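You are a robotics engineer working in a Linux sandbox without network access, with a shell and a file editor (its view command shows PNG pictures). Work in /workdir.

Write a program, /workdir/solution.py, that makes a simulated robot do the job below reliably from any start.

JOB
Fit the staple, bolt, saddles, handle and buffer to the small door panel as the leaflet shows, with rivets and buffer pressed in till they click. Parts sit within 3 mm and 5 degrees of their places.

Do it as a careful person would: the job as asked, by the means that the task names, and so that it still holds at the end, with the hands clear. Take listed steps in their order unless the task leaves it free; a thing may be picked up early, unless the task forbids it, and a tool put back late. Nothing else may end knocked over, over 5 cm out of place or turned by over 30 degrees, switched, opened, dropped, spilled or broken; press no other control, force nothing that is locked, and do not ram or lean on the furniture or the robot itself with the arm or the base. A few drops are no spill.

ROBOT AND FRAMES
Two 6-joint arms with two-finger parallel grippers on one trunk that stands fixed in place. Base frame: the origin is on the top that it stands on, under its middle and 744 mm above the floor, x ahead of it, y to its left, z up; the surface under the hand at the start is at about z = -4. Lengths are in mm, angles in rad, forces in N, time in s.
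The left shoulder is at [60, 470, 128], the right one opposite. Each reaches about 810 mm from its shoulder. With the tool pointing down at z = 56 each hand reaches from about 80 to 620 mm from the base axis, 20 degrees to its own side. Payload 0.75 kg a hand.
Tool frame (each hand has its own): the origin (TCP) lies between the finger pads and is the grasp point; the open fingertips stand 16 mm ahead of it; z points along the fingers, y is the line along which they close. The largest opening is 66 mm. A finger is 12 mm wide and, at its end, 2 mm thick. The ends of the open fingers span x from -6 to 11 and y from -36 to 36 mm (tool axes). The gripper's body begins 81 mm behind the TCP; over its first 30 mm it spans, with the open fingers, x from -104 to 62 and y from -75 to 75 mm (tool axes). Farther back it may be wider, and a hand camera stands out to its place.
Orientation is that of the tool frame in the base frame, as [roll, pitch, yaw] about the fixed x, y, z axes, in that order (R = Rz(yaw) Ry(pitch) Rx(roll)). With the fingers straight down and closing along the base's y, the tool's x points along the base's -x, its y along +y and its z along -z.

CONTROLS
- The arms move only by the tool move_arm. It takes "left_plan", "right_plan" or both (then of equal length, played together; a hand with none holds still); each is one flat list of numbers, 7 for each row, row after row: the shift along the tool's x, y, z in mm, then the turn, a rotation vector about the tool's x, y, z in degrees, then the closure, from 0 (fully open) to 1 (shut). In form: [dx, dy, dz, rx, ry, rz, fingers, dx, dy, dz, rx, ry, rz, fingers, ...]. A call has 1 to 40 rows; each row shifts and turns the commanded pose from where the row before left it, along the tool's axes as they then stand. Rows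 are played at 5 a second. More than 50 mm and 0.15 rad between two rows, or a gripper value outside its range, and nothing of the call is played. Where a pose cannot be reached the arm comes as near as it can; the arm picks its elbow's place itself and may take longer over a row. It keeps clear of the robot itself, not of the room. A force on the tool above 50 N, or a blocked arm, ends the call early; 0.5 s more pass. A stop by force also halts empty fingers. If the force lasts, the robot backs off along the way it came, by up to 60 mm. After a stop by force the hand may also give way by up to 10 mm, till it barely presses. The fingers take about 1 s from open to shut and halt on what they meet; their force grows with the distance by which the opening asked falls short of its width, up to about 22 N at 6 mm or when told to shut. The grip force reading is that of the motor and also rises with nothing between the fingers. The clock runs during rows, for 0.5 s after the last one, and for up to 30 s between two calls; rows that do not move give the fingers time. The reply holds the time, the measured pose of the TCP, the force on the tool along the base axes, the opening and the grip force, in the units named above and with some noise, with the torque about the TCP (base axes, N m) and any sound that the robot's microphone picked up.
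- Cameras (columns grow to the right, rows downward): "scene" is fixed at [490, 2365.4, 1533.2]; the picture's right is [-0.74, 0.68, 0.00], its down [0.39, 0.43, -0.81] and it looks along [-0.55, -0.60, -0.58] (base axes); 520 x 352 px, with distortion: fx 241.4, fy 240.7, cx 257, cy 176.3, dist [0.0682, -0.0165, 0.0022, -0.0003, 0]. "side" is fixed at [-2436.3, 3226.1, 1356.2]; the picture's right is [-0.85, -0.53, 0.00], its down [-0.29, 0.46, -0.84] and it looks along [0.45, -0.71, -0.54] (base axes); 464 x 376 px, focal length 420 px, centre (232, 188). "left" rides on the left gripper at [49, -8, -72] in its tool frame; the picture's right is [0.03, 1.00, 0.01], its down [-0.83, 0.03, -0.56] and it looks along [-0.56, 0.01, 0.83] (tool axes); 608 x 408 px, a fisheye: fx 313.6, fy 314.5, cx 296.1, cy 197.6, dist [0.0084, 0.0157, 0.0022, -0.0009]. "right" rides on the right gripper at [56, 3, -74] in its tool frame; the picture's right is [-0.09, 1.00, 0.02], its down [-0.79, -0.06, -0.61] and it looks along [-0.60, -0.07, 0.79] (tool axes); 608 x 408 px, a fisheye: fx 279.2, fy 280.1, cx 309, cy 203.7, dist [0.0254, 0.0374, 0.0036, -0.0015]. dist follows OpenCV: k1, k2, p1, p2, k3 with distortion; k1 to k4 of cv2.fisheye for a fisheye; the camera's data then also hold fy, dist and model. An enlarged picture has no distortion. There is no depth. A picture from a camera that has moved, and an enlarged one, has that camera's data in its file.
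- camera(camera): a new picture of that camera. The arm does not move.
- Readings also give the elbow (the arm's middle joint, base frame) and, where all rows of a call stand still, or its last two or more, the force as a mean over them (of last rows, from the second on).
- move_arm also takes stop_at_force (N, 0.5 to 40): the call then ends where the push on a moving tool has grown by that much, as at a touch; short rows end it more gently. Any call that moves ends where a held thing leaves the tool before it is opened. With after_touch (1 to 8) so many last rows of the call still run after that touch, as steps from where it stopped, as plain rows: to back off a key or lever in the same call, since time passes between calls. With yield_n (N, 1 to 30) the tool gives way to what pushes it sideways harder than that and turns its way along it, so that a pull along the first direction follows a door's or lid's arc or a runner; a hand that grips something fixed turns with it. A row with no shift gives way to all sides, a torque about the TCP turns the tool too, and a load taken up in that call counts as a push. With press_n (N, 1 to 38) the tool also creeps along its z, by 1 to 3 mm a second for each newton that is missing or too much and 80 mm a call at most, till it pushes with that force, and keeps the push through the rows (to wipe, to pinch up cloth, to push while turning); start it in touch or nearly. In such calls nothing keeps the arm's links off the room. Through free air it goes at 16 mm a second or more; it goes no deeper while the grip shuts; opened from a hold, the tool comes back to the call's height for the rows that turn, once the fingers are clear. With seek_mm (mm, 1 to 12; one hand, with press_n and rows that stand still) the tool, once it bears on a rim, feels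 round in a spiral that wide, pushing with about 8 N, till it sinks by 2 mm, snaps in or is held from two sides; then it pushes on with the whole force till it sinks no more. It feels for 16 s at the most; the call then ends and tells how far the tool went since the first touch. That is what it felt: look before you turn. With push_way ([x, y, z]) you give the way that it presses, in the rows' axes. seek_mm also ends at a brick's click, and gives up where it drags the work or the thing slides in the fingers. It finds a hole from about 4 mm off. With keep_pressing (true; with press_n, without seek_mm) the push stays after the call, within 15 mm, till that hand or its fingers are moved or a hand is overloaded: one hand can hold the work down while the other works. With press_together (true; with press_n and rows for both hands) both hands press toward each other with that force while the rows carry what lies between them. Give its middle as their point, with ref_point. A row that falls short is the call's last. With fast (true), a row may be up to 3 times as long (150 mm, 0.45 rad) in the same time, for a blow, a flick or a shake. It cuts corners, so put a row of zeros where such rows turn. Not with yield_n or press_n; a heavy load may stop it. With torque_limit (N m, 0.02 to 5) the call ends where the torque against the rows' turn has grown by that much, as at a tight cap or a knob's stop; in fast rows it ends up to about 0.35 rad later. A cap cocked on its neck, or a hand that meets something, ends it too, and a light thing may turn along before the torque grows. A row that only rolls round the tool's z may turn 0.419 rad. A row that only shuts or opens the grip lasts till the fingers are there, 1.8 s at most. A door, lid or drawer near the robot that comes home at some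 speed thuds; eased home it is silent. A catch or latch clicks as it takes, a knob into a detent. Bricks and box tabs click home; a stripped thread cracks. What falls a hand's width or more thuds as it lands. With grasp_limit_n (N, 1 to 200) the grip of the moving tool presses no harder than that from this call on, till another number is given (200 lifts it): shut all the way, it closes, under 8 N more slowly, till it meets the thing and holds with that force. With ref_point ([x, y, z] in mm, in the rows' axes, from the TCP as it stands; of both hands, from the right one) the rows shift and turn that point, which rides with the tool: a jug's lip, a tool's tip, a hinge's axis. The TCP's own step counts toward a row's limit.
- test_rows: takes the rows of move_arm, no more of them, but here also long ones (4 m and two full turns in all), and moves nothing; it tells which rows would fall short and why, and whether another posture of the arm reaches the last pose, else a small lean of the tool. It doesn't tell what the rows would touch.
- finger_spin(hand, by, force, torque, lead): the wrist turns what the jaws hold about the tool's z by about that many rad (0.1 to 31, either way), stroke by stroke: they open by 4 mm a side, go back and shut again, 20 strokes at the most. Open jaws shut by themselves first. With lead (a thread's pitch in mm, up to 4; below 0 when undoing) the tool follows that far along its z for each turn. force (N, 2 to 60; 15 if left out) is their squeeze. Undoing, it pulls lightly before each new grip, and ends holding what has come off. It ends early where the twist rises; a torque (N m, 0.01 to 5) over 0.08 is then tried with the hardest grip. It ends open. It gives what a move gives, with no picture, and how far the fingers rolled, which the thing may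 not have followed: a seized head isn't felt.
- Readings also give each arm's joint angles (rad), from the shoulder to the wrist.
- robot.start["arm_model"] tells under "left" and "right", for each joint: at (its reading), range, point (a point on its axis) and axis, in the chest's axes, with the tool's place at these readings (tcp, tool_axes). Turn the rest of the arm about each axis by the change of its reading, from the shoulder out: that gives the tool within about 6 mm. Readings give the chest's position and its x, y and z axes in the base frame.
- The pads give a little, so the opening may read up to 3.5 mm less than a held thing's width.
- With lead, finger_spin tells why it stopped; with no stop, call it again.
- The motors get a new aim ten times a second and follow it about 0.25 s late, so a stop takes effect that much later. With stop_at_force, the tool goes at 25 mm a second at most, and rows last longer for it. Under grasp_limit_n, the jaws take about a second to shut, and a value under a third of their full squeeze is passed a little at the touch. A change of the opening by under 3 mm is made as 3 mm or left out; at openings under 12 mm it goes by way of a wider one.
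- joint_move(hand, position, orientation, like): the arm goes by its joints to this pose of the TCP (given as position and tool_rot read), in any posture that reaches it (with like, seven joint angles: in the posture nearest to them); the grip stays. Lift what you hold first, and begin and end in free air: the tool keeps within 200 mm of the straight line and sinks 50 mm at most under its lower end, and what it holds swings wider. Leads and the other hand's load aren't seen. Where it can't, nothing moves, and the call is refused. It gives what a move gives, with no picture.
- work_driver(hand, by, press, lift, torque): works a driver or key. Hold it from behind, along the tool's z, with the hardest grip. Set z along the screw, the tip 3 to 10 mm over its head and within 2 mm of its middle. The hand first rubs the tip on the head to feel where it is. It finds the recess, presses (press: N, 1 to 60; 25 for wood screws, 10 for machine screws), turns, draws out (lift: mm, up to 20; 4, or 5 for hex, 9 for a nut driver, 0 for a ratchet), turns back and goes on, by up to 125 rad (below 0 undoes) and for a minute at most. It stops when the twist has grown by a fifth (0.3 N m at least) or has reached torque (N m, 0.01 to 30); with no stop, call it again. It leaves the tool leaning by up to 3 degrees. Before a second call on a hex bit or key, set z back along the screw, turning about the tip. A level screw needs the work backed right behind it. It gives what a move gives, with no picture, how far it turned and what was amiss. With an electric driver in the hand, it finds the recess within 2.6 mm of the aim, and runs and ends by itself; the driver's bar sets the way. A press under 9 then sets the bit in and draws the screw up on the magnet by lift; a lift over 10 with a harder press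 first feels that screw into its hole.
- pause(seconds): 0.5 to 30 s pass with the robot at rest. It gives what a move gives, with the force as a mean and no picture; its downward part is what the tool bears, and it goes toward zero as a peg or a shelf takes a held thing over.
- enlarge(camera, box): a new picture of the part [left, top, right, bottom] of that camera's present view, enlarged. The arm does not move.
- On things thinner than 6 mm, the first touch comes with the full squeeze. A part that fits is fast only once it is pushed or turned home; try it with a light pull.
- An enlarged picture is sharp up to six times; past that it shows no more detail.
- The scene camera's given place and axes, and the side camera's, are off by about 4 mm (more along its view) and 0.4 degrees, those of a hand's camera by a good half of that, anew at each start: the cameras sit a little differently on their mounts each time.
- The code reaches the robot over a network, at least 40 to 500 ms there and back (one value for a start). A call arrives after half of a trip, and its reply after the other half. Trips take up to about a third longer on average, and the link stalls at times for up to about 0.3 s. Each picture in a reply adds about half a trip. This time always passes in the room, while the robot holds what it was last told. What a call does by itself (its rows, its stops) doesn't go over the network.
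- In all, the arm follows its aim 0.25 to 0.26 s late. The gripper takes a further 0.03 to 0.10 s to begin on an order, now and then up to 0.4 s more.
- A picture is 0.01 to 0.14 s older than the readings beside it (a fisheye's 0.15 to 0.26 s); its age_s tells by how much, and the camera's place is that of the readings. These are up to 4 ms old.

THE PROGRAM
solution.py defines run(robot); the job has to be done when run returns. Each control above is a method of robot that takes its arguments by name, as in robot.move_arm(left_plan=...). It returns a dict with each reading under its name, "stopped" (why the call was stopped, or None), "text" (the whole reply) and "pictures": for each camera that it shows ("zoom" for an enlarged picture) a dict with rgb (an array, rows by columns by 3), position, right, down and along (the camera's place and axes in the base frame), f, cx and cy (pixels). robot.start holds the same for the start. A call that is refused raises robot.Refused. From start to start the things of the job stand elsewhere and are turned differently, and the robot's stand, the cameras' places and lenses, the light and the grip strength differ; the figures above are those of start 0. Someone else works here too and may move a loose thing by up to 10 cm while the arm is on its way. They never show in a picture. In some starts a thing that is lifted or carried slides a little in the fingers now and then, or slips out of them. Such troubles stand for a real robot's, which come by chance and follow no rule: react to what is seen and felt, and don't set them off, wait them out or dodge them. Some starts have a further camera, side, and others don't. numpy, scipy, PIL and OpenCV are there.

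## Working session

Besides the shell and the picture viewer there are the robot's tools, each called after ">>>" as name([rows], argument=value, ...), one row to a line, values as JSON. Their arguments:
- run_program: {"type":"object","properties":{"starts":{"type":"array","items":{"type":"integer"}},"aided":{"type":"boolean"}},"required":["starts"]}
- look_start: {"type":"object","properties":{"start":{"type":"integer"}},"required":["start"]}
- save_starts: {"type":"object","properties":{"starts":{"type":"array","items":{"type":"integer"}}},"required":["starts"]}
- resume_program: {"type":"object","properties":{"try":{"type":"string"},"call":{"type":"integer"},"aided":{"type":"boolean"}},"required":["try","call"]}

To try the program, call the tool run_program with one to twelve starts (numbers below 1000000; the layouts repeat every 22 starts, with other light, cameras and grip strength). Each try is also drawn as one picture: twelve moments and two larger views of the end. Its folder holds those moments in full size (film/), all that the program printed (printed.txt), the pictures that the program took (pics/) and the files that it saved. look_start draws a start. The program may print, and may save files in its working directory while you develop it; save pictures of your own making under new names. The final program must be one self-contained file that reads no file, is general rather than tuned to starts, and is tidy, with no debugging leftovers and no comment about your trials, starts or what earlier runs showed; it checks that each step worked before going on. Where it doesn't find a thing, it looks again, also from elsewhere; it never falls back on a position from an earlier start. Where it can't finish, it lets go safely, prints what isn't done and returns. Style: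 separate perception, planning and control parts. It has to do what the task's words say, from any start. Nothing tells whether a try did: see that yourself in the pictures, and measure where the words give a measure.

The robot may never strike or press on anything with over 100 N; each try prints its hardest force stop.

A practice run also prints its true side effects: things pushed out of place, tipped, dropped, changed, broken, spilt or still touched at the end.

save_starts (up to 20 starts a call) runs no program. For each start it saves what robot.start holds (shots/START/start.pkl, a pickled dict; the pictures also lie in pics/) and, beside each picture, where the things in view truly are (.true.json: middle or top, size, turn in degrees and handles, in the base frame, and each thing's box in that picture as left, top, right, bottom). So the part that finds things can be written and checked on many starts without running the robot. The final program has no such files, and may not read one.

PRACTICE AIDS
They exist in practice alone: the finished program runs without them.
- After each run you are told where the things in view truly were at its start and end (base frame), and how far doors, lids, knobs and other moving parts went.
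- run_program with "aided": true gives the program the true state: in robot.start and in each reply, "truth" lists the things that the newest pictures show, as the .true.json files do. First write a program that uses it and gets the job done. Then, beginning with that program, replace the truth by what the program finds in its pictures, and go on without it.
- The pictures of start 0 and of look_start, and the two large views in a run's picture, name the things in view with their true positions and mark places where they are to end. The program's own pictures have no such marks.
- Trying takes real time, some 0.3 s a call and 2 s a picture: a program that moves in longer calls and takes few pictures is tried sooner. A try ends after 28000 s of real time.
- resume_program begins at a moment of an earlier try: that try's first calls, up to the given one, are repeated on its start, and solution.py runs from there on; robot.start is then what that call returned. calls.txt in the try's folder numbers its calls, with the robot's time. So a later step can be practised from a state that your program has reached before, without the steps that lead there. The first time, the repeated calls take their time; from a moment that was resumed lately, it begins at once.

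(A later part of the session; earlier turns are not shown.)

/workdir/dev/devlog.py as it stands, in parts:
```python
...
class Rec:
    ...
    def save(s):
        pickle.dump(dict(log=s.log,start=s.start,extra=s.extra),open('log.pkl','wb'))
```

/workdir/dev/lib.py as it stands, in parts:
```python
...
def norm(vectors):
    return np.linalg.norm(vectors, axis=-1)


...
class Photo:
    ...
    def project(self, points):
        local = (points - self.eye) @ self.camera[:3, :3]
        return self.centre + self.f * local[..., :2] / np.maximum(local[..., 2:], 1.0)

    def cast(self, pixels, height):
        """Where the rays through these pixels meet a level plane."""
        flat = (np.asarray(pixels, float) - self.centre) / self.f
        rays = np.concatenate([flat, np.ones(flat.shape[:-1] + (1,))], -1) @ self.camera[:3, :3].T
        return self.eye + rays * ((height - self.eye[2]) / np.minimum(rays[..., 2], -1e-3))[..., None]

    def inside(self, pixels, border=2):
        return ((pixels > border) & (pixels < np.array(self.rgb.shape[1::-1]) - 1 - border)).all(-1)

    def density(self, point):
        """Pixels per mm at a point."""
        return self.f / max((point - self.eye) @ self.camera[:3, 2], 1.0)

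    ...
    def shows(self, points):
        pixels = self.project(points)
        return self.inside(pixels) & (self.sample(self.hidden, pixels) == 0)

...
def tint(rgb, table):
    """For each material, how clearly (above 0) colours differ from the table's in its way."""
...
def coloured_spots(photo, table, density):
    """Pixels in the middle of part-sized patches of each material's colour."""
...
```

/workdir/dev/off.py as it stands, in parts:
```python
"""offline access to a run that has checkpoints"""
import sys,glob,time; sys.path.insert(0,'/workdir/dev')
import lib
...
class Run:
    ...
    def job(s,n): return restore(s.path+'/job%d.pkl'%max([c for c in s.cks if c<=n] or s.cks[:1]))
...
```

>>> run_program(starts=[44,46,47,48,49,50,51,52,53,54,55,67], aided=true)

```text
start 44: the program ran to its end; ended at 1123 s after 621 calls; force stops 0; side effects: none; picture: runs/029_start44/film.png
truly, at the start (base frame, mm): heavy hasp bolt middle [416.0, 237.0, 14.0], turned 94.0 degrees; bolt saddle middle [279.0, -486.0, 2.0], turned -23.0 degrees; bolt saddle middle [398.0, -383.0, 2.0], turned -130.0 degrees; brass rivet middle [428.0, -194.0, 0.0], turned 35.0 degrees; brass rivet middle [456.0, -277.0, 0.0], turned -32.0 degrees; brass rivet middle [214.0, -364.0, 0.0], turned -117.0 degrees; brass rivet middle [403.0, -265.0, 0.0], turned 146.0 degrees; brass rivet middle [546.0, -381.0, 0.0], turned 7.0 degrees; brass rivet middle [335.0, -312.0, 0.0], turned 74.0 degrees; brass rivet middle [446.0, -426.0, 0.0], turned 90.0 degrees; brass rivet middle [139.0, -81.0, 0.0], turned -55.0 degrees; rubber buffer middle [195.0, -282.0, 4.0], turned 107.0 degrees; hinge carton middle [297.0, 674.0, 4.0], turned -14.0 degrees
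truly, at the end (base frame, mm): wide-footed staple middle [295.0, -140.0, 37.0], turned 85.0 degrees; heavy hasp bolt middle [308.0, -144.0, 30.0], turned -95.0 degrees; bolt saddle middle [348.0, -86.0, 31.0], turned -94.0 degrees; bolt saddle middle [341.0, -193.0, 31.0], turned 86.0 degrees; pull handle middle [322.0, -5.0, 42.0], turned -94.0 degrees; brass rivet middle [373.0, -9.0, 21.0], turned -50.0 degrees; brass rivet middle [319.0, -191.0, 21.0], turned 141.0 degrees; brass rivet middle [293.0, -163.0, 21.0], turned -99.0 degrees; brass rivet middle [363.0, -194.0, 21.0], turned -53.0 degrees; rubber buffer middle [241.0, -181.0, 26.0], turned 89.0 degrees; hinge carton middle [297.0, 674.0, 4.0], turned -14.0 degrees; small door panel middle [315.0, -85.0, 15.0], turned -94.0 degrees
Setback: the right arm stopped in row 3 (right hand): the held thing left the tool; the commanded pose is now the measured one
Setback: the buffer is no longer where it was
All parts are fitted, and the rivets and the buffer have clicked.

start 46: the program ran to its end; ended at 1574 s after 628 calls; force stops 0; side effects: none; picture: runs/029_start46/film.png
truly, at the start (base frame, mm): wide-footed staple middle [261.0, -213.0, 4.0], turned -6.0 degrees; heavy hasp bolt middle [513.0, 385.0, -3.0], turned 126.0 degrees; bolt saddle middle [140.0, -362.0, -2.0], turned -101.0 degrees; bolt saddle middle [78.0, -145.0, -2.0], turned -140.0 degrees; pull handle middle [124.0, 228.0, 9.0], turned -92.0 degrees; brass rivet middle [455.0, -153.0, -5.0], turned -88.0 degrees; brass rivet middle [137.0, -285.0, -5.0], turned 135.0 degrees; brass rivet middle [407.0, -212.0, -5.0], turned 85.0 degrees; brass rivet middle [446.0, 17.0, -5.0], turned 126.0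 degrees; brass rivet middle [199.0, -416.0, -5.0], turned 176.0 degrees; brass rivet middle [359.0, -259.0, -5.0], turned -11.0 degrees; rubber buffer middle [425.0, -302.0, 0.0], turned -69.0 degrees; hinge carton middle [174.0, 723.0, 1.0], turned 173.0 degrees
truly, at the end (base frame, mm): wide-footed staple middle [279.0, -82.0, 32.0], turned 93.0 degrees; heavy hasp bolt middle [293.0, -86.0, 25.0], turned -87.0 degrees; bolt saddle middle [330.0, -127.0, 26.0], turned 94.0 degrees; bolt saddle middle [324.0, -23.0, 26.0], turned -88.0 degrees; pull handle middle [287.0, 53.0, 37.0], turned 93.0 degrees; brass rivet middle [309.0, -128.0, 16.0], turned 148.0 degrees; brass rivet middle [280.0, -105.0, 16.0], turned -72.0 degrees; brass rivet middle [236.0, 50.0, 16.0], turned 146.0 degrees; rubber buffer middle [232.0, -129.0, 22.0], turned -57.0 degrees; small door panel middle [292.0, -26.0, 10.0], turned -87.0 degrees; hinge carton middle [174.0, 723.0, 1.0], turned 173.0 degrees
Setback: no saddle is in sight
All parts are fitted, and the rivets and the buffer have clicked.

start 47: the program ran to its end; ended at 1295 s after 708 calls; force stops 0; side effects: none; picture: runs/029_start47/film.png
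truly, at the start (base frame, mm): wide-footed staple middle [329.0, -249.0, 6.0], turned -10.0 degrees; heavy hasp bolt middle [409.0, 312.0, 7.0], turned -75.0 degrees; bolt saddle middle [420.0, 37.0, 0.0], turned 142.0 degrees; bolt saddle middle [436.0, -359.0, 0.0], turned 151.0 degrees; pull handle middle [251.0, 272.0, 11.0], turned 37.0 degrees; brass rivet middle [69.0, -159.0, -3.0], turned -79.0 degrees; brass rivet middle [397.0, -285.0, -3.0], turned -158.0 degrees; brass rivet middle [300.0, -392.0, -3.0], turned 82.0 degrees; brass rivet middle [307.0, -349.0, -3.0], turned -44.0 degrees; brass rivet middle [315.0, -521.0, -3.0], turned -173.0 degrees; brass rivet middle [350.0, -412.0, -3.0], turned -110.0 degrees; hinge carton middle [272.0, 738.0, 16.0], turned -16.0 degrees; small door panel middle [267.0, -21.0, 12.0], turned -96.0 degrees
truly, at the end (base frame, mm): wide-footed staple middle [246.0, -73.0, 33.0], turned 84.0 degrees; heavy hasp bolt middle [259.0, -80.0, 27.0], turned -96.0 degrees; bolt saddle middle [289.0, -125.0, 28.0], turned 83.0 degrees; bolt saddle middle [300.0, -23.0, 28.0], turned -96.0 degrees; pull handle middle [276.0, 57.0, 39.0], turned -96.0 degrees; brass rivet middle [244.0, -95.0, 18.0], turned -165.0 degrees; brass rivet middle [268.0, -123.0, 18.0], turned 174.0 degrees; rubber buffer middle [192.0, -111.0, 23.0], turned -160.0 degrees; hinge carton middle [272.0, 738.0, 16.0], turned -16.0 degrees; small door panel middle [268.0, -21.0, 12.0], turned -96.0 degrees
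Setback: the rivet is no longer where it was
Setback: the rivet is no longer where it was
All parts are fitted, and the rivets and the buffer have clicked.

start 48: the program ran to its end; ended at 1040 s after 586 calls; force stops 0; side effects: none; picture: runs/029_start48/film.png
truly, at the start (base frame, mm): wide-footed staple middle [274.0, -403.0, 3.0], turned -160.0 degrees; bolt saddle middle [484.0, -116.0, -3.0], turned 57.0 degrees; bolt saddle middle [403.0, -237.0, -3.0], turned -52.0 degrees; pull handle middle [291.0, 266.0, 8.0], turned -11.0 degrees; brass rivet middle [203.0, -169.0, -5.0], turned -34.0 degrees; brass rivet middle [238.0, -315.0, -6.0], turned 94.0 degrees; brass rivet middle [217.0, -99.0, -6.0], turned -94.0 degrees; brass rivet middle [501.0, -314.0, -6.0], turned -65.0 degrees; brass rivet middle [424.0, -156.0, -5.0], turned -144.0 degrees; brass rivet middle [386.0, -192.0, -5.0], turned 110.0 degrees; brass rivet middle [485.0, 137.0, -5.0], turned -73.0 degrees; brass rivet middle [167.0, -122.0, -5.0], turned 177.0 degrees; rubber buffer middle [504.0, -203.0, -1.0], turned -10.0 degrees; hinge carton middle [206.0, 775.0, -1.0], turned -6.0 degrees
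truly, at the end (base frame, mm): wide-footed staple middle [319.0, -31.0, 31.0], turned 94.0 degrees; heavy hasp bolt middle [333.0, -35.0, 25.0], turned -86.0 degrees; bolt saddle middle [371.0, -76.0, 26.0], turned -86.0 degrees; bolt saddle middle [363.0, 29.0, 26.0], turned -86.0 degrees; pull handle middle [325.0, 105.0, 36.0], turned -86.0 degrees; brass rivet middle [349.0, -78.0, 15.0], turned 162.0 degrees; brass rivet middle [342.0, 27.0, 15.0], turned -163.0 degrees; brass rivet middle [317.0, -9.0, 15.0], turned 160.0 degrees; rubber buffer middle [271.0, -79.0, 21.0], turned -162.0 degrees; small door panel middle [331.0, 25.0, 10.0], turned -86.0 degrees
All parts are fitted, and the rivets and the buffer have clicked.

start 49: the program ran to its end; ended at 1127 s after 612 calls; force stops 0; side effects: none; picture: runs/029_start49/film.png
truly, at the start (base frame, mm): wide-footed staple middle [366.0, -347.0, 10.0], turned -113.0 degrees; heavy hasp bolt middle [427.0, 297.0, 10.0], turned -167.0 degrees; bolt saddle middle [80.0, -108.0, 4.0], turned 12.0 degrees; bolt saddle middle [515.0, -228.0, 4.0], turned -169.0 degrees; pull handle middle [112.0, 145.0, 15.0], turned -151.0 degrees; brass rivet middle [173.0, -102.0, 2.0], turned 79.0 degrees; brass rivet middle [235.0, -278.0, 2.0], turned -32.0 degrees; brass rivet middle [480.0, -22.0, 2.0], turned 115.0 degrees; brass rivet middle [142.0, -256.0, 2.0], turned 79.0 degrees; rubber buffer middle [404.0, -223.0, 6.0], turned -135.0 degrees; hinge carton middle [226.0, 730.0, 6.0], turned -8.0 degrees
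truly, at the end (base frame, mm): wide-footed staple middle [315.0, -79.0, 38.0], turned 92.0 degrees; heavy hasp bolt middle [328.0, -83.0, 32.0], turned -88.0 degrees; bolt saddle middle [361.0, -21.0, 32.0], turned -89.0 degrees; bolt saddle middle [365.0, -125.0, 32.0], turned -88.0 degrees; pull handle middle [326.0, 56.0, 43.0], turned 92.0 degrees; brass rivet middle [386.0, -124.0, 22.0], turned 17.0 degrees; brass rivet middle [376.0, 58.0, 22.0], turned 3.0 degrees; brass rivet middle [343.0, -126.0, 22.0], turned 175.0 degrees; rubber buffer middle [266.0, -125.0, 28.0], turned 167.0 degrees; hinge carton middle [226.0, 730.0, 6.0], turned -8.0 degrees; small door panel middle [328.0, -23.0, 17.0], turned -88.0 degrees
All parts are fitted, and the rivets and the buffer have clicked.

start 50: the program ran to its end; ended at 1276 s after 701 calls; force stops 0; side effects: none; picture: runs/029_start50/film.png
truly, at the start (base frame, mm): wide-footed staple middle [455.0, -334.0, 3.0], turned -131.0 degrees; heavy hasp bolt middle [302.0, 460.0, -4.0], turned -159.0 degrees; bolt saddle middle [33.0, -259.0, -3.0], turned 173.0 degrees; bolt saddle middle [137.0, -249.0, -3.0], turned 69.0 degrees; pull handle middle [226.0, 273.0, 8.0], turned 38.0 degrees; brass rivet middle [352.0, -281.0, -6.0], turned 115.0 degrees; brass rivet middle [179.0, -360.0, -6.0], turned 57.0 degrees; brass rivet middle [396.0, -214.0, -6.0], turned -128.0 degrees; brass rivet middle [296.0, -204.0, -6.0], turned -11.0 degrees; brass rivet middle [506.0, -381.0, -6.0], turned -53.0 degrees; brass rivet middle [408.0, -298.0, -6.0], turned 100.0 degrees; brass rivet middle [102.0, -133.0, -6.0], turned -11.0 degrees; brass rivet middle [414.0, -412.0, -6.0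], turned 127.0 degrees; rubber buffer middle [357.0, -243.0, -1.0], turned -118.0 degrees; small door panel middle [266.0, -11.0, 10.0], turned -88.0 degrees
truly, at the end (base frame, mm): wide-footed staple middle [252.0, -70.0, 32.0], turned 92.0 degrees; heavy hasp bolt middle [266.0, -75.0, 26.0], turned -87.0 degrees; bolt saddle middle [305.0, -117.0, 26.0], turned 93.0 degrees; bolt saddle middle [300.0, -9.0, 26.0], turned -88.0 degrees; pull handle middle [262.0, 71.0, 38.0], turned -87.0 degrees; brass rivet middle [327.0, -117.0, 16.0], turned -9.0 degrees; brass rivet middle [250.0, -46.0, 16.0], turned 164.0 degrees; brass rivet middle [282.0, -118.0, 16.0], turned 157.0 degrees; rubber buffer middle [202.0, -118.0, 22.0], turned 166.0 degrees; small door panel middle [266.0, -12.0, 10.0], turned -88.0 degrees; hinge carton middle [163.0, 742.0, -2.0], turned -8.0 degrees
Setback: the rivet is no longer where it was
Setback: the left arm fell short
Setback: the right arm stopped in row 1 (right hand): the held thing left the tool; the commanded pose is now the measured one
Setback: the right arm stopped in row 7 (right hand): the held thing left the tool; the commanded pose is now the measured one
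Setback: the right arm fell short
Setback: the right arm fell short
Setback: the right arm fell short
All parts are fitted, and the rivets and the buffer have clicked.

start 51: the program ran to its end; ended at 1170 s after 605 calls; force stops 0; side effects: none; picture: runs/029_start51/film.png
truly, at the start (base frame, mm): wide-footed staple middle [440.0, -276.0, 7.0], turned -71.0 degrees; heavy hasp bolt middle [412.0, 294.0, 3.0], turned 117.0 degrees; bolt saddle middle [169.0, -296.0, 1.0], turned 79.0 degrees; bolt saddle middle [537.0, -371.0, 1.0], turned -119.0 degrees; pull handle middle [183.0, 222.0, 12.0], turned 1.0 degrees; brass rivet middle [184.0, -176.0, -1.0], turned -14.0 degrees; brass rivet middle [325.0, -406.0, -1.0], turned 39.0 degrees; brass rivet middle [439.0, -357.0, -1.0], turned -29.0 degrees; brass rivet middle [350.0, -452.0, -1.0], turned 91.0 degrees; brass rivet middle [413.0, -221.0, -1.0], turned -100.0 degrees; brass rivet middle [469.0, -76.0, -1.0], turned 82.0 degrees; brass rivet middle [139.0, -132.0, -1.0], turned 161.0 degrees; brass rivet middle [122.0, -329.0, -1.0], turned 15.0 degrees; rubber buffer middle [224.0, -434.0, 3.0], turned 126.0 degrees; small door panel middle [306.0, -22.0, 14.0], turned -86.0 degrees; hinge carton middle [180.0, 727.0, 4.0], turned -6.0 degrees
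truly, at the end (base frame, mm): wide-footed staple middle [295.0, -78.0, 35.0], turned 94.0 degrees; heavy hasp bolt middle [309.0, -82.0, 29.0], turned -86.0 degrees; bolt saddle middle [339.0, -19.0, 29.0], turned 94.0 degrees; bolt saddle middle [346.0, -122.0, 29.0], turned 94.0 degrees; pull handle middle [301.0, 56.0, 40.0], turned -86.0 degrees; brass rivet middle [293.0, -56.0, 19.0], turned 179.0 degrees; brass rivet middle [325.0, -124.0, 19.0], turned 149.0 degrees; brass rivet middle [296.0, -100.0, 19.0], turned -84.0 degrees; brass rivet middle [367.0, -121.0, 19.0], turned -11.0 degrees; rubber buffer middle [248.0, -125.0, 25.0], turned 171.0 degrees; small door panel middle [307.0, -23.0, 14.0], turned -86.0 degrees; hinge carton middle [180.0, 727.0, 4.0], turned -6.0 degrees
Setback: the right arm fell short
All parts are fitted, and the rivets and the buffer have clicked.

start 52: the program ran to its end; ended at 1323 s after 517 calls; force stops 0; side effects: none; picture: runs/029_start52/film.png
truly, at the start (base frame, mm): wide-footed staple middle [161.0, -370.0, 13.0], turned -73.0 degrees; heavy hasp bolt middle [432.0, 306.0, 15.0], turned 94.0 degrees; bolt saddle middle [497.0, -339.0, 6.0], turned -128.0 degrees; bolt saddle middle [45.0, -169.0, 6.0], turned -136.0 degrees; pull handle middle [180.0, 282.0, 18.0], turned -120.0 degrees; brass rivet middle [490.0, -266.0, 3.0], turned -48.0 degrees; brass rivet middle [125.0, -75.0, 3.0], turned 124.0 degrees; brass rivet middle [406.0, -359.0, 3.0], turned 122.0 degrees; brass rivet middle [390.0, -313.0, 3.0], turned 36.0 degrees; brass rivet middle [518.0, -134.0, 3.0], turned 7.0 degrees; brass rivet middle [350.0, -216.0, 3.0], turned -109.0 degrees; rubber buffer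 middle [196.0, -215.0, 8.0], turned 35.0 degrees; hinge carton middle [162.0, 754.0, 7.0], turned -4.0 degrees
truly, at the end (base frame, mm): heavy hasp bolt middle [432.0, 306.0, 15.0], turned 94.0 degrees; pull handle middle [180.0, 282.0, 18.0], turned -120.0 degrees; brass rivet middle [518.0, -134.0, 3.0], turned 7.0 degrees; small door panel middle [321.0, 11.0, 20.0], turned -84.0 degrees; door leaflet middle [632.0, 52.0, 141.0], turned -84.0 degrees; hinge carton middle [162.0, 754.0, 7.0], turned -4.0 degrees
truly, parts that move: brown mailer right inner wall turns from 90 (shut) to 0 (open) degrees: 0 at the start, 0 to 0 on the way, 0 at the end
Setback: no staple is in sight
Setback: the staple is no longer where it was
Setback: the staple is no longer where it was
Setback: the staple is no longer where it was
Setback: the staple is no longer where it was
Setback: the staple is no longer where it was
Setback: the staple is no longer where it was
Setback: the staple is no longer where it was
Setback: the staple is no longer where it was
Setback: the staple is no longer where it was
Setback: the staple is no longer where it was
Setback: the staple is no longer where it was
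Setback: the staple is no longer where it was

start 53: the program ran to its end; ended at 1302 s after 648 calls; force stops 0; side effects: none; picture: runs/029_start53/film.png
truly, at the start (base frame, mm): wide-footed staple middle [368.0, -280.0, 9.0], turned -26.0 degrees; heavy hasp bolt middle [378.0, 298.0, 5.0], turned -3.0 degrees; bolt saddle middle [226.0, -506.0, 3.0], turned -177.0 degrees; bolt saddle middle [39.0, -288.0, 3.0], turned 149.0 degrees; pull handle middle [127.0, 245.0, 14.0], turned 156.0 degrees; brass rivet middle [234.0, -222.0, 0.0], turned -55.0 degrees; brass rivet middle [277.0, -224.0, 0.0], turned -47.0 degrees; brass rivet middle [397.0, -196.0, 0.0], turned -44.0 degrees; brass rivet middle [374.0, -141.0, 0.0], turned 157.0 degrees; brass rivet middle [356.0, -226.0, 1.0], turned 165.0 degrees; brass rivet middle [342.0, -490.0, 0.0], turned -25.0 degrees; brass rivet middle [-31.0, -123.0, 1.0], turned -84.0 degrees; brass rivet middle [204.0, -311.0, 1.0], turned 108.0 degrees; rubber buffer middle [249.0, -393.0, 5.0], turned -31.0 degrees; hinge carton middle [251.0, 730.0, 5.0], turned -17.0 degrees; small door panel middle [238.0, -30.0, 16.0], turned -97.0 degrees
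truly, at the end (base frame, mm): wide-footed staple middle [216.0, -83.0, 38.0], turned 83.0 degrees; heavy hasp bolt middle [230.0, -89.0, 32.0], turned -97.0 degrees; bolt saddle middle [260.0, -139.0, 32.0], turned 83.0 degrees; bolt saddle middle [273.0, -31.0, 32.0], turned 84.0 degrees; pull handle middle [249.0, 53.0, 44.0], turned 83.0 degrees; brass rivet middle [213.0, -107.0, 22.0], turned -71.0 degrees; brass rivet middle [238.0, -136.0, 22.0], turned -178.0 degrees; rubber buffer middle [159.0, -123.0, 28.0], turned -157.0 degrees; hinge carton middle [251.0, 730.0, 5.0], turned -17.0 degrees; small door panel middle [239.0, -29.0, 16.0], turned -97.0 degrees; door leaflet middle [545.0, -59.0, 138.0], turned -96.0 degrees
Setback: the saddle is no longer where it was
Setback: the saddle cannot be set down as it sits in the hand
All parts are fitted, and the rivets and the buffer have clicked.

start 54: the program ran to its end; ended at 1191 s after 615 calls; force stops 0; side effects: none; picture: runs/029_start54/film.png
truly, at the start (base frame, mm): wide-footed staple middle [97.0, -205.0, 3.0], turned 46.0 degrees; heavy hasp bolt middle [367.0, 419.0, -2.0], turned -125.0 degrees; bolt saddle middle [341.0, -416.0, -3.0], turned -13.0 degrees; bolt saddle middle [457.0, -242.0, -3.0], turned -172.0 degrees; pull handle middle [190.0, 397.0, 9.0], turned -17.0 degrees; brass rivet middle [382.0, -202.0, -5.0], turned -118.0 degrees; brass rivet middle [337.0, -227.0, -5.0], turned -169.0 degrees; brass rivet middle [187.0, -213.0, -6.0], turned -44.0 degrees; brass rivet middle [332.0, -173.0, -5.0], turned -89.0 degrees; brass rivet middle [321.0, -334.0, -5.0], turned 89.0 degrees; brass rivet middle [231.0, -153.0, -5.0], turned -97.0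 degrees; brass rivet middle [267.0, -158.0, -5.0], turned -178.0 degrees; brass rivet middle [179.0, -337.0, -5.0], turned 66.0 degrees; rubber buffer middle [513.0, -310.0, -1.0], turned 5.0 degrees; small door panel middle [262.0, 30.0, 10.0], turned -84.0 degrees; door leaflet middle [549.0, 103.0, 118.0], turned -89.0 degrees
truly, at the end (base frame, mm): wide-footed staple middle [252.0, -30.0, 32.0], turned 96.0 degrees; heavy hasp bolt middle [266.0, -34.0, 26.0], turned -84.0 degrees; bolt saddle middle [296.0, 34.0, 27.0], turned -84.0 degrees; bolt saddle middle [307.0, -74.0, 27.0], turned -84.0 degrees; pull handle middle [253.0, 112.0, 38.0], turned 96.0 degrees; brass rivet middle [273.0, 32.0, 16.0], turned -161.0 degrees; brass rivet middle [318.0, 37.0, 16.0], turned 171.0 degrees; brass rivet middle [254.0, -53.0, 16.0], turned -65.0 degrees; brass rivet middle [329.0, -71.0, 16.0], turned -38.0 degrees; brass rivet middle [285.0, -76.0, 16.0], turned -153.0 degrees; brass rivet middle [249.0, -6.0, 16.0], turned 179.0 degrees; brass rivet middle [200.0, 106.0, 16.0], turned -168.0 degrees; rubber buffer middle [204.0, -81.0, 22.0], turned 142.0 degrees; door leaflet middle [549.0, 103.0, 118.0], turned -89.0 degrees; small door panel middle [262.0, 29.0, 10.0], turned -84.0 degrees
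Setback: the left arm fell short
Setback: the left arm fell short
Setback: the buffer is no longer where it was
All parts are fitted, and the rivets and the buffer have clicked.

start 55: the program ran to its end; ended at 1101 s after 594 calls; force stops 0; side effects: none; picture: runs/029_start55/film.png
truly, at the start (base frame, mm): wide-footed staple middle [90.0, -279.0, 7.0], turned -26.0 degrees; heavy hasp bolt middle [490.0, 271.0, 3.0], turned 81.0 degrees; bolt saddle middle [438.0, -288.0, 1.0], turned -133.0 degrees; bolt saddle middle [354.0, -426.0, 1.0], turned -98.0 degrees; pull handle middle [236.0, 328.0, 12.0], turned -112.0 degrees; brass rivet middle [350.0, -363.0, -2.0], turned 174.0 degrees; brass rivet middle [497.0, -118.0, -2.0], turned 153.0 degrees; brass rivet middle [353.0, -226.0, -2.0], turned -27.0 degrees; brass rivet middle [189.0, 37.0, -2.0], turned 133.0 degrees; brass rivet middle [134.0, -10.0, -2.0], turned -81.0 degrees; brass rivet middle [548.0, -312.0, -2.0], turned -29.0 degrees; brass rivet middle [383.0, -320.0, -2.0], turned -86.0 degrees; rubber buffer middle [159.0, -126.0, 3.0], turned -54.0 degrees; small door panel middle [336.0, -37.0, 13.0], turned -96.0 degrees; door leaflet middle [650.0, -46.0, 134.0], turned -96.0 degrees
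truly, at the end (base frame, mm): wide-footed staple middle [314.0, -91.0, 35.0], turned 84.0 degrees; heavy hasp bolt middle [327.0, -96.0, 29.0], turned -96.0 degrees; bolt saddle middle [370.0, -39.0, 29.0], turned -97.0 degrees; bolt saddle middle [358.0, -145.0, 29.0], turned -96.0 degrees; pull handle middle [345.0, 44.0, 41.0], turned 84.0 degrees; brass rivet middle [316.0, -68.0, 19.0], turned 134.0 degrees; brass rivet middle [380.0, -147.0, 19.0], turned -39.0 degrees; brass rivet middle [293.0, 50.0, 19.0], turned -151.0 degrees; brass rivet middle [396.0, 38.0, 19.0], turned 165.0 degrees; brass rivet middle [392.0, -41.0, 19.0], turned -49.0 degrees; brass rivet middle [336.0, -142.0, 19.0], turned 159.0 degrees; brass rivet middle [311.0, -114.0, 19.0], turned -87.0 degrees; rubber buffer middle [258.0, -130.0, 25.0], turned 171.0 degrees; hinge carton middle [344.0, 723.0, 2.0], turned 164.0 degrees; small door panel middle [336.0, -37.0, 13.0], turned -96.0 degrees
All parts are fitted, and the rivets and the buffer have clicked.

start 67: the program ran to its end; ended at 1164 s after 623 calls; force stops 0; side effects: none; picture: runs/029_start67/film.png
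truly, at the start (base frame, mm): wide-footed staple middle [396.0, -223.0, 7.0], turned -134.0 degrees; heavy hasp bolt middle [365.0, 413.0, 3.0], turned 111.0 degrees; bolt saddle middle [411.0, -444.0, 1.0], turned 8.0 degrees; bolt saddle middle [139.0, -220.0, 1.0], turned -161.0 degrees; pull handle middle [460.0, 192.0, 13.0], turned -10.0 degrees; brass rivet middle [549.0, -362.0, -1.0], turned 150.0 degrees; brass rivet middle [151.0, -351.0, -1.0], turned -115.0 degrees; brass rivet middle [473.0, 62.0, -1.0], turned 105.0 degrees; brass rivet middle [486.0, -33.0, -1.0], turned -21.0 degrees; brass rivet middle [482.0, -199.0, -1.0], turned -27.0 degrees; brass rivet middle [422.0, -288.0, -1.0], turned 102.0 degrees; brass rivet middle [193.0, -144.0, -1.0], turned 11.0 degrees; rubber buffer middle [238.0, -203.0, 4.0], turned 166.0 degrees
truly, at the end (base frame, mm): wide-footed staple middle [306.0, -44.0, 37.0], turned 97.0 degrees; heavy hasp bolt middle [321.0, -47.0, 30.0], turned -83.0 degrees; bolt saddle middle [363.0, -88.0, 31.0], turned -83.0 degrees; bolt saddle middle [350.0, 20.0, 31.0], turned 97.0 degrees; pull handle middle [306.0, 97.0, 42.0], turned -83.0 degrees; brass rivet middle [359.0, 103.0, 20.0], turned 43.0 degrees; brass rivet middle [253.0, 91.0, 20.0], turned -165.0 degrees; brass rivet middle [303.0, -21.0, 20.0], turned 171.0 degrees; brass rivet middle [372.0, 23.0, 20.0], turned -159.0 degrees; rubber buffer middle [260.0, -96.0, 26.0], turned -179.0 degrees; small door panel middle [316.0, 15.0, 14.0], turned -83.0 degrees
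Setback: the rivet is no longer where it was
All parts are fitted, and the rivets and the buffer have clicked.
```

```bash
cd /workdir && head -150 runs/029_start52/notes.txt | cut -c1-170
```

```text
[35] checkpoint  wall 78
[37] overview 0 right ['staple', 'saddle', 'handle', 'bolt', 'rivet', 'buffer']
[38]  suspect saddle [  38.56 -168.89    5.91] 0.72 ('saddle', (0.78), (1.0), True_)
[39]  suspect rivet [ 378.82 -321.28    2.94] 0.61 ('rivet', (0.54), (1.0), False_)
[40]  suspect rivet [ 441.36 -214.1     2.95] 0.6 ('rivet', (0.62), (1.0), True_)
[41]  suspect buffer [ 187.38 -218.08    8.01] 0.59 ('buffer', (0.69), (1.0), True_)
[42]  suspect rivet [122.36 -75.64   3.09] 0.56 ('rivet', (0.63), (1.0), True_)
[43]  suspect rivet [ 341.81 -223.31    3.  ] 0.53 ('rivet', (0.59), (1.0), True_)
[44]  suspect rivet [ 167.72 -361.32    3.09] 0.53 None
[45]  suspect rivet [ 166.82 -354.93    3.12] 0.52 None
[46]  suspect rivet [ 394.42 -368.48    3.07] 0.5 ('rivet', (0.44), (1.0), False_)
[47]  suspect rivet [ 395.36 -283.24    3.02] 0.49 ('rivet', (0.6), (1.0), True_)
[49] overview 1 right ['staple', 'saddle', 'handle', 'bolt', 'rivet']
[51] overview 2 right ['staple', 'saddle', 'handle', 'bolt', 'rivet']
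[52]  suspect saddle [ 485.52 -350.12    6.1 ] 0.81 ('saddle', (0.81), (1.0), True_)
[53]  suspect rivet [ 380.27 -323.18    3.12] 0.68 ('rivet', (0.59), (1.0), True_)
[54]  suspect rivet [ 479.6  -277.2     3.04] 0.67 ('rivet', (0.68), (1.0), True_)
[55]  suspect rivet [ 510.99 -145.27    2.98] 0.67 ('rivet', (0.66), (1.0), True_)
[56]  suspect rivet [ 391.62 -368.03    3.01] 0.52 ('rivet', (0.41), (1.0), False_)
[59] overview 3 left ['staple', 'handle', 'bolt', 'rivet']
[60]  suspect bolt [438.54 298.65  11.61] 0.74 ('bolt', (0.59), (0.93), False_)
[61]  suspect rivet [350.6  313.28   3.06] 0.52 None
[63] overview 4 left ['staple', 'handle', 'bolt', 'rivet']
[64]  suspect handle [183.22 281.17  17.35] 0.8 ('handle', (0.78), (0.88), True_)
[65]  suspect bolt [440.55 297.34  10.96] 0.74 ('bolt', (0.72), (0.91), False_)
[67] overview 5 left ['staple', 'bolt', 'rivet']
[68]  suspect rivet [413.18 130.1   34.68] 0.56 None
[71] overview 6 right ['staple', 'bolt', 'rivet']
[72]  suspect rivet [ 393.58 -366.15    3.01] 0.55 ('rivet', (0.66), (1.0), True_)
[74] overview 7 right ['staple', 'bolt']
[76] overview 8 right ['staple', 'bolt']
[78] overview 9 right ['staple', 'bolt']
[81] overview 10 left ['staple', 'bolt']
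[82]  suspect bolt [436.12 297.58  10.56] 0.67 ('bolt', (0.66), (0.92), False_)
[84] overview 11 left ['staple', 'bolt']
[88]  examined bolt [436.31 298.82  13.84] tilt 10 gap 1.8 0.68 0.93
[90] overview 12 left ['staple']
[92] overview 13 left ['staple']
[95] overview 14 right ['staple']
[97] overview 15 right ['staple']
[99] overview 16 right ['staple']
[101] overview 17 right ['staple']
[103] overview 18 right ['staple']
[105] overview 19 right ['staple']
[108] overview 20 left ['staple']
[110] overview 21 left ['staple']
[112] overview 22 left ['staple']
[114] overview 23 left ['staple']
[114] checkpoint  wall 349
[114] SETBACK no staple is in sight
[114] checkpoint upset wall 349
[117] overview 0 left ['staple']
[118]  suspect staple [196.03 148.08  10.43] 0.57 ('staple', (0.48), (1.0), False_)
[119]  suspect staple [261.13 161.72  42.03] 0.48 ('staple', (0.4), (1.0), False_)
[123]  examined staple [201.58 161.78  32.44] tilt 96 gap 14.7 0.59 0.7
[123] checkpoint recovered wall 370
[123] move staple 0 right True inf [201.58 161.78  32.44] grip 0 to [305.22 -57.63  30.26] leeway 3
[125]  pick moved [ 14.44   3.27 -20.26] 56.4 0.52 1.0 0.59
[127] overview 0 left ['staple']
[128]  suspect staple [220.53 165.24  42.07] 0.72 ('staple', (0.7), (1.0), False_)
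[129]  suspect staple [245.76 177.9   10.44] 0.7 None
[133]  examined staple [247.75 193.21  19.52] tilt 89 gap 7.9 0.55 0.65
[133] checkpoint  wall 414
[133] move staple 0 left True 3.4 [247.75 193.21  19.52] grip 0 to [305.22 -57.63  30.26] leeway 0
[135] SETBACK the staple is no longer where it was
[135] checkpoint upset wall 419
[139]   drift left [-0.21 -0.35  0.09] 0.78 0.72
[139]   drift right [ 1.02 -1.09 -1.41] 0.66 0.89
[139]  seated staple [ 0.05 -0.01 -1.22  0.16 -0.13  0.03] 1.33 0.19 0.44
[142]   drift left [-0.24 -0.13 -0.11] 0.73 0.82
[142]   drift right [ 0.96 -1.2  -1.34] 0.65 0.91
[142]  seated staple [ 0.32 -0.07 -1.02  0.57 -0.2  -0.13] 1.29 0.17 0.42
[144] overview 0 left ['staple']
[145]  suspect staple [215.45 114.15  42.07] 0.73 ('staple', (0.69), (1.0), False_)
[149]  examined staple [197.55 127.99  14.6 ] tilt 97 gap 3.2 0.52 0.03
[151] overview 1 left ['staple']
[152]  suspect staple [338.06 174.24  42.06] 0.7 ('staple', (0.68), (1.0), False_)
[156]  examined staple [328.01 185.42  20.93] tilt 92 gap 9.8 0.56 0.73
[156] checkpoint recovered wall 473
[156] move staple 0 left False 15.9 [328.01 185.42  20.93] grip 42 to [140.    80.    -1.37] leeway 1.5
[158] SETBACK the staple is no longer where it was
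[158] checkpoint upset wall 482
[162]   drift left [-0.26 -0.35 -0.11] 0.79 0.72
[162]   drift right [ 0.99 -1.16 -1.38] 0.67 0.91
[162]  seated staple [ 0.07 -0.09 -0.28  1.27 -2.23 -0.05] 1.83 0.17 0.42
[165]   drift left [-0.23  0.1  -0.23] 0.72 0.81
[165]   drift right [ 0.99 -1.19 -1.36] 0.65 0.91
[165]  seated staple [ 0.15  0.03 -1.13  1.29 -0.14 -0.09] 1.5 0.17 0.42
[167] overview 0 left ['staple']
[168]  suspect staple [265.67 153.13  42.07] 0.68 ('staple', (0.7), (1.0), False_)
[172]  examined staple [257.6  154.03  42.02] tilt 91 gap -1.6 0.59 0.76
[172] checkpoint recovered wall 509
[172] move staple 0 right True 6.9 [257.65 154.09  43.61] grip 0 to [305.22 -57.63  30.26] leeway 0
[176] SETBACK the staple is no longer where it was
[176] checkpoint upset wall 516
[182]   drift left [ 0.   -0.37 -0.13] 0.79 0.73
[182]   drift right [ 0.87 -1.03 -1.36] 0.67 0.89
[182]  seated staple [ 0.15 -0.13  0.1   0.56 -2.96  0.18] 1.97 0.17 0.42
[185]   drift left [-0.16 -0.2  -0.07] 0.71 0.9
[185]   drift right [ 0.78 -1.27 -1.09] 0.68 0.91
[185]  seated staple [ 0.2   0.04 -1.14  0.27 -0.08 -0.12] 1.26 0.18 0.43
[187] overview 0 left ['staple']
[188]  suspect staple [220.94  51.26  42.07] 0.72 ('staple', (0.68), (0.94), False_)
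[189]  suspect staple [344.18 289.41  12.36] 0.5 None
[193]  examined staple [212.16  53.6   67.12] tilt 97 gap 25.1 0.51 0.65
[197]  examined staple [333.03 299.21   8.94] tilt 95 gap -2.1 0.6 0.01
[199] overview 1 left ['staple']
[200]  suspect staple [227.48 166.65  10.44] 0.75 ('staple', (0.71), (1.0), False_)
[204]  examined staple [228.49 174.93  17.92] tilt 91 gap 6.8 0.55 0.8
[204] checkpoint recovered wall 606
[204] move staple 0 right True inf [228.49 174.93  17.92] grip 0 to [305.22 -57.63  30.26] leeway 3
[206] SETBACK the staple is no longer where it was
[206] checkpoint upset wall 613
[210]   drift left [-0.16 -0.48 -0.21] 0.78 0.74
[210]   drift right [ 0.92 -1.16 -1.24] 0.67 0.89
[210]  seated staple [-0.01 -0.03 -1.25  0.11 -0.11  0.06] 1.34 0.2 0.45
[213]   drift left [ 0.02 -0.15 -0.17] 0.72 0.83
[213]   drift right [ 0.85 -1.02 -1.32] 0.66 0.89
[213]  seated staple [ 0.22 -0.08 -1.11 -0.21 -0.11  0.08] 1.24 0.17 0.42
[215] overview 0 left ['staple']
[216]  suspect staple [215.53 114.12  42.06] 0.72 ('staple', (0.71), (1.0), False_)
[220]  examined staple [197.68 127.09  14.3 ] tilt 97 gap 2.9 0.49 -0.0
[222] overview 1 left ['staple']
[223]  suspect staple [227.11 164.92  42.07] 0.71 ('staple', (0.7), (1.0), False_)
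[227]  examined staple [228.21 167.88  15.33] tilt 94 gap 3.6 0.54 -0.1
[229] overview 2 left ['staple']
[230]  suspect staple [398.62 270.26  10.46] 0.68 ('staple', (0.58), (1.0), False_)
[231]  suspect staple [213.43 164.85  12.38] 0.54 ('staple', (0.49), (1.0), False_)
[232]  suspect staple [228.45  -8.25  42.06] 0.54 ('staple', (0.49), (0.62), False_)
[236]  examined staple [386.77 256.25  -5.38] tilt 114 gap -16.4 0.48 0.73
[242]  examined staple [217.13  -9.3   69.77] tilt 96 gap 27.8 0.51 0.19
[244] overview 3 right ['staple']
[245]  suspect staple [ 236.92 -114.59   42.07] 0.7 ('staple', (0.68), (1.0), False_)
[249]  examined staple [ 233.1  -113.44   17.05] tilt 92 gap -25.7 0.5 0.64
[251] overview 4 right ['staple']
[252]  suspect staple [ 319.14 -147.69   42.03] 0.74 ('staple', (0.7), (1.0), False_)
[256]  examined staple [ 321.18 -149.06   16.04] tilt 92 gap -27.8 0.51 0.52
[258] overview 5 right ['staple']
[260] overview 6 right ['staple']
[261]  suspect staple [157.86 -49.26  10.43] 0.54 None
[262]  suspect staple [ 115.33 -382.42   10.41] 0.46 ('staple', (0.33), (1.0), False_)
[267]  examined staple [153.38 -63.32 -16.28] tilt 96 gap -26.7 0.51 -0.01
[272]  examined staple [  97.97 -375.41   -9.19] tilt 83 gap -22.5 0.56 0.14
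[275] overview 7 left ['staple']
[276]  suspect staple [164.76 511.48  10.44] 0.66 ('staple', (0.73), (0.75), False_)
[277]  suspect staple [192.94 128.82  42.03] 0.57 ('staple', (0.52), (1.0), False_)
[278]  suspect staple [188.9  137.24  10.43] 0.56 ('staple', (0.52), (1.0), False_)
[279]  suspect staple [268.18 170.23  12.4 ] 0.48 ('staple', (0.48), (1.0), False_)
[283]  examined staple [167.37 535.77  -8.74] tilt 95 gap -19.1 0.48 -0.01
[287]  examined staple [198.   128.85  12.65] tilt 93 gap 0.7 0.57 0.7
```

```bash
cd /workdir/dev && cat > /tmp/a.py <<'EOF'
import sys; sys.path.insert(0,'/workdir/dev')
from off import *
from PIL import Image
R=Run(29,52); job=R.job(114); B=job.bench
print(B.wood)
t=np.array([155,-372,10.])
ims=[]
for n in (37,49,51,71,74,76,78,95,97,99,101,103,105,258,260):
    try: p=R[n]
    except Exception as e: print(n,e); continue
    u=p.project(t)
    if p.inside(u,20):
        print(n,u,p.shows(t[None]),p.density(t))
        d=p.density(p.cast(np.array(p.rgb.shape[:2])/2,B.level))
        sp=[(c,x.round()) for c,x in coloured_spots(p,B.wood[p.side],np.clip(d,.8,3)) if norm(x-u)<50]; print(sp)
        x,y=u.astype(int); pad=lambda a:np.pad(a,((60,60),(60,60),(0,0)))[y:y+120,x:x+120]
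        T=tint(p.tone,B.wood[p.side])['steel']
        ims.append(np.vstack([pad(p.rgb),pad(np.repeat(np.clip(128+T*600,0,255)[...,None],3,2).astype(np.uint8)),pad(np.repeat((255*(T>0))[...,None],3,2).astype(np.uint8))]))
Image.fromarray(cv2.resize(np.hstack(ims),None,fx=2,fy=2)).save('/tmp/o.png'); Image.fromarray(R[37].rgb).save('/tmp/o2.png')
EOF
OMP_NUM_THREADS=1 python3 /tmp/a.py
```

```text
{'right': array([115.75,  96.64,  53.34], dtype=float32), 'left': array([103.92,  87.06,  40.92], dtype=float32)}
37 [439.58 451.49] [ True] 1.02556878536996
[('black', array([441., 478.])), ('brass', array([414., 475.])), ('brass', array([441., 433.])), ('brass', array([416., 428.]))]
51 [335.75 523.2 ] [ True] 0.926105358357253
[('steel', array([312., 562.])), ('brass', array([348., 517.])), ('brass', array([324., 523.])), ('brass', array([379., 507.]))]
71 [335.97 387.49] [ True] 1.1229670513868029
[('brass', array([349., 416.])), ('brass', array([329., 371.])), ('brass', array([366., 351.])), ('brass', array([304., 386.])), ('brass', array([306., 417.]))]
74 [524.27 527.41] [False] 0.9239255568403036
[]
78 [548.6  454.62] [False] 1.030557664266255
[]
95 [429.85 243.35] [ True] 1.3311696379478462
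[('steel', array([465., 223.])), ('brass', array([449., 200.])), ('brass', array([421., 258.])), ('brass', array([451., 271.])), ('brass', array([451., 253.])), ('brass', array([434., 227.])), ('brass', array([415., 285.]))]
103 [439.33 341.01] [False] 1.1960074702916301
[('brass', array([420., 334.])), ('brass', array([409., 303.])), ('brass', array([414., 360.]))]
105 [486.91 422.07] [False] 1.0764060774393525
[('brass', array([438., 427.]))]
260 [333.92 386.15] [ True] 1.1281156745551872
[('brass', array([347., 415.])), ('brass', array([327., 370.])), ('brass', array([364., 348.])), ('brass', array([301., 385.])), ('brass', array([306., 414.])), ('brass', array([338., 346.]))]
```

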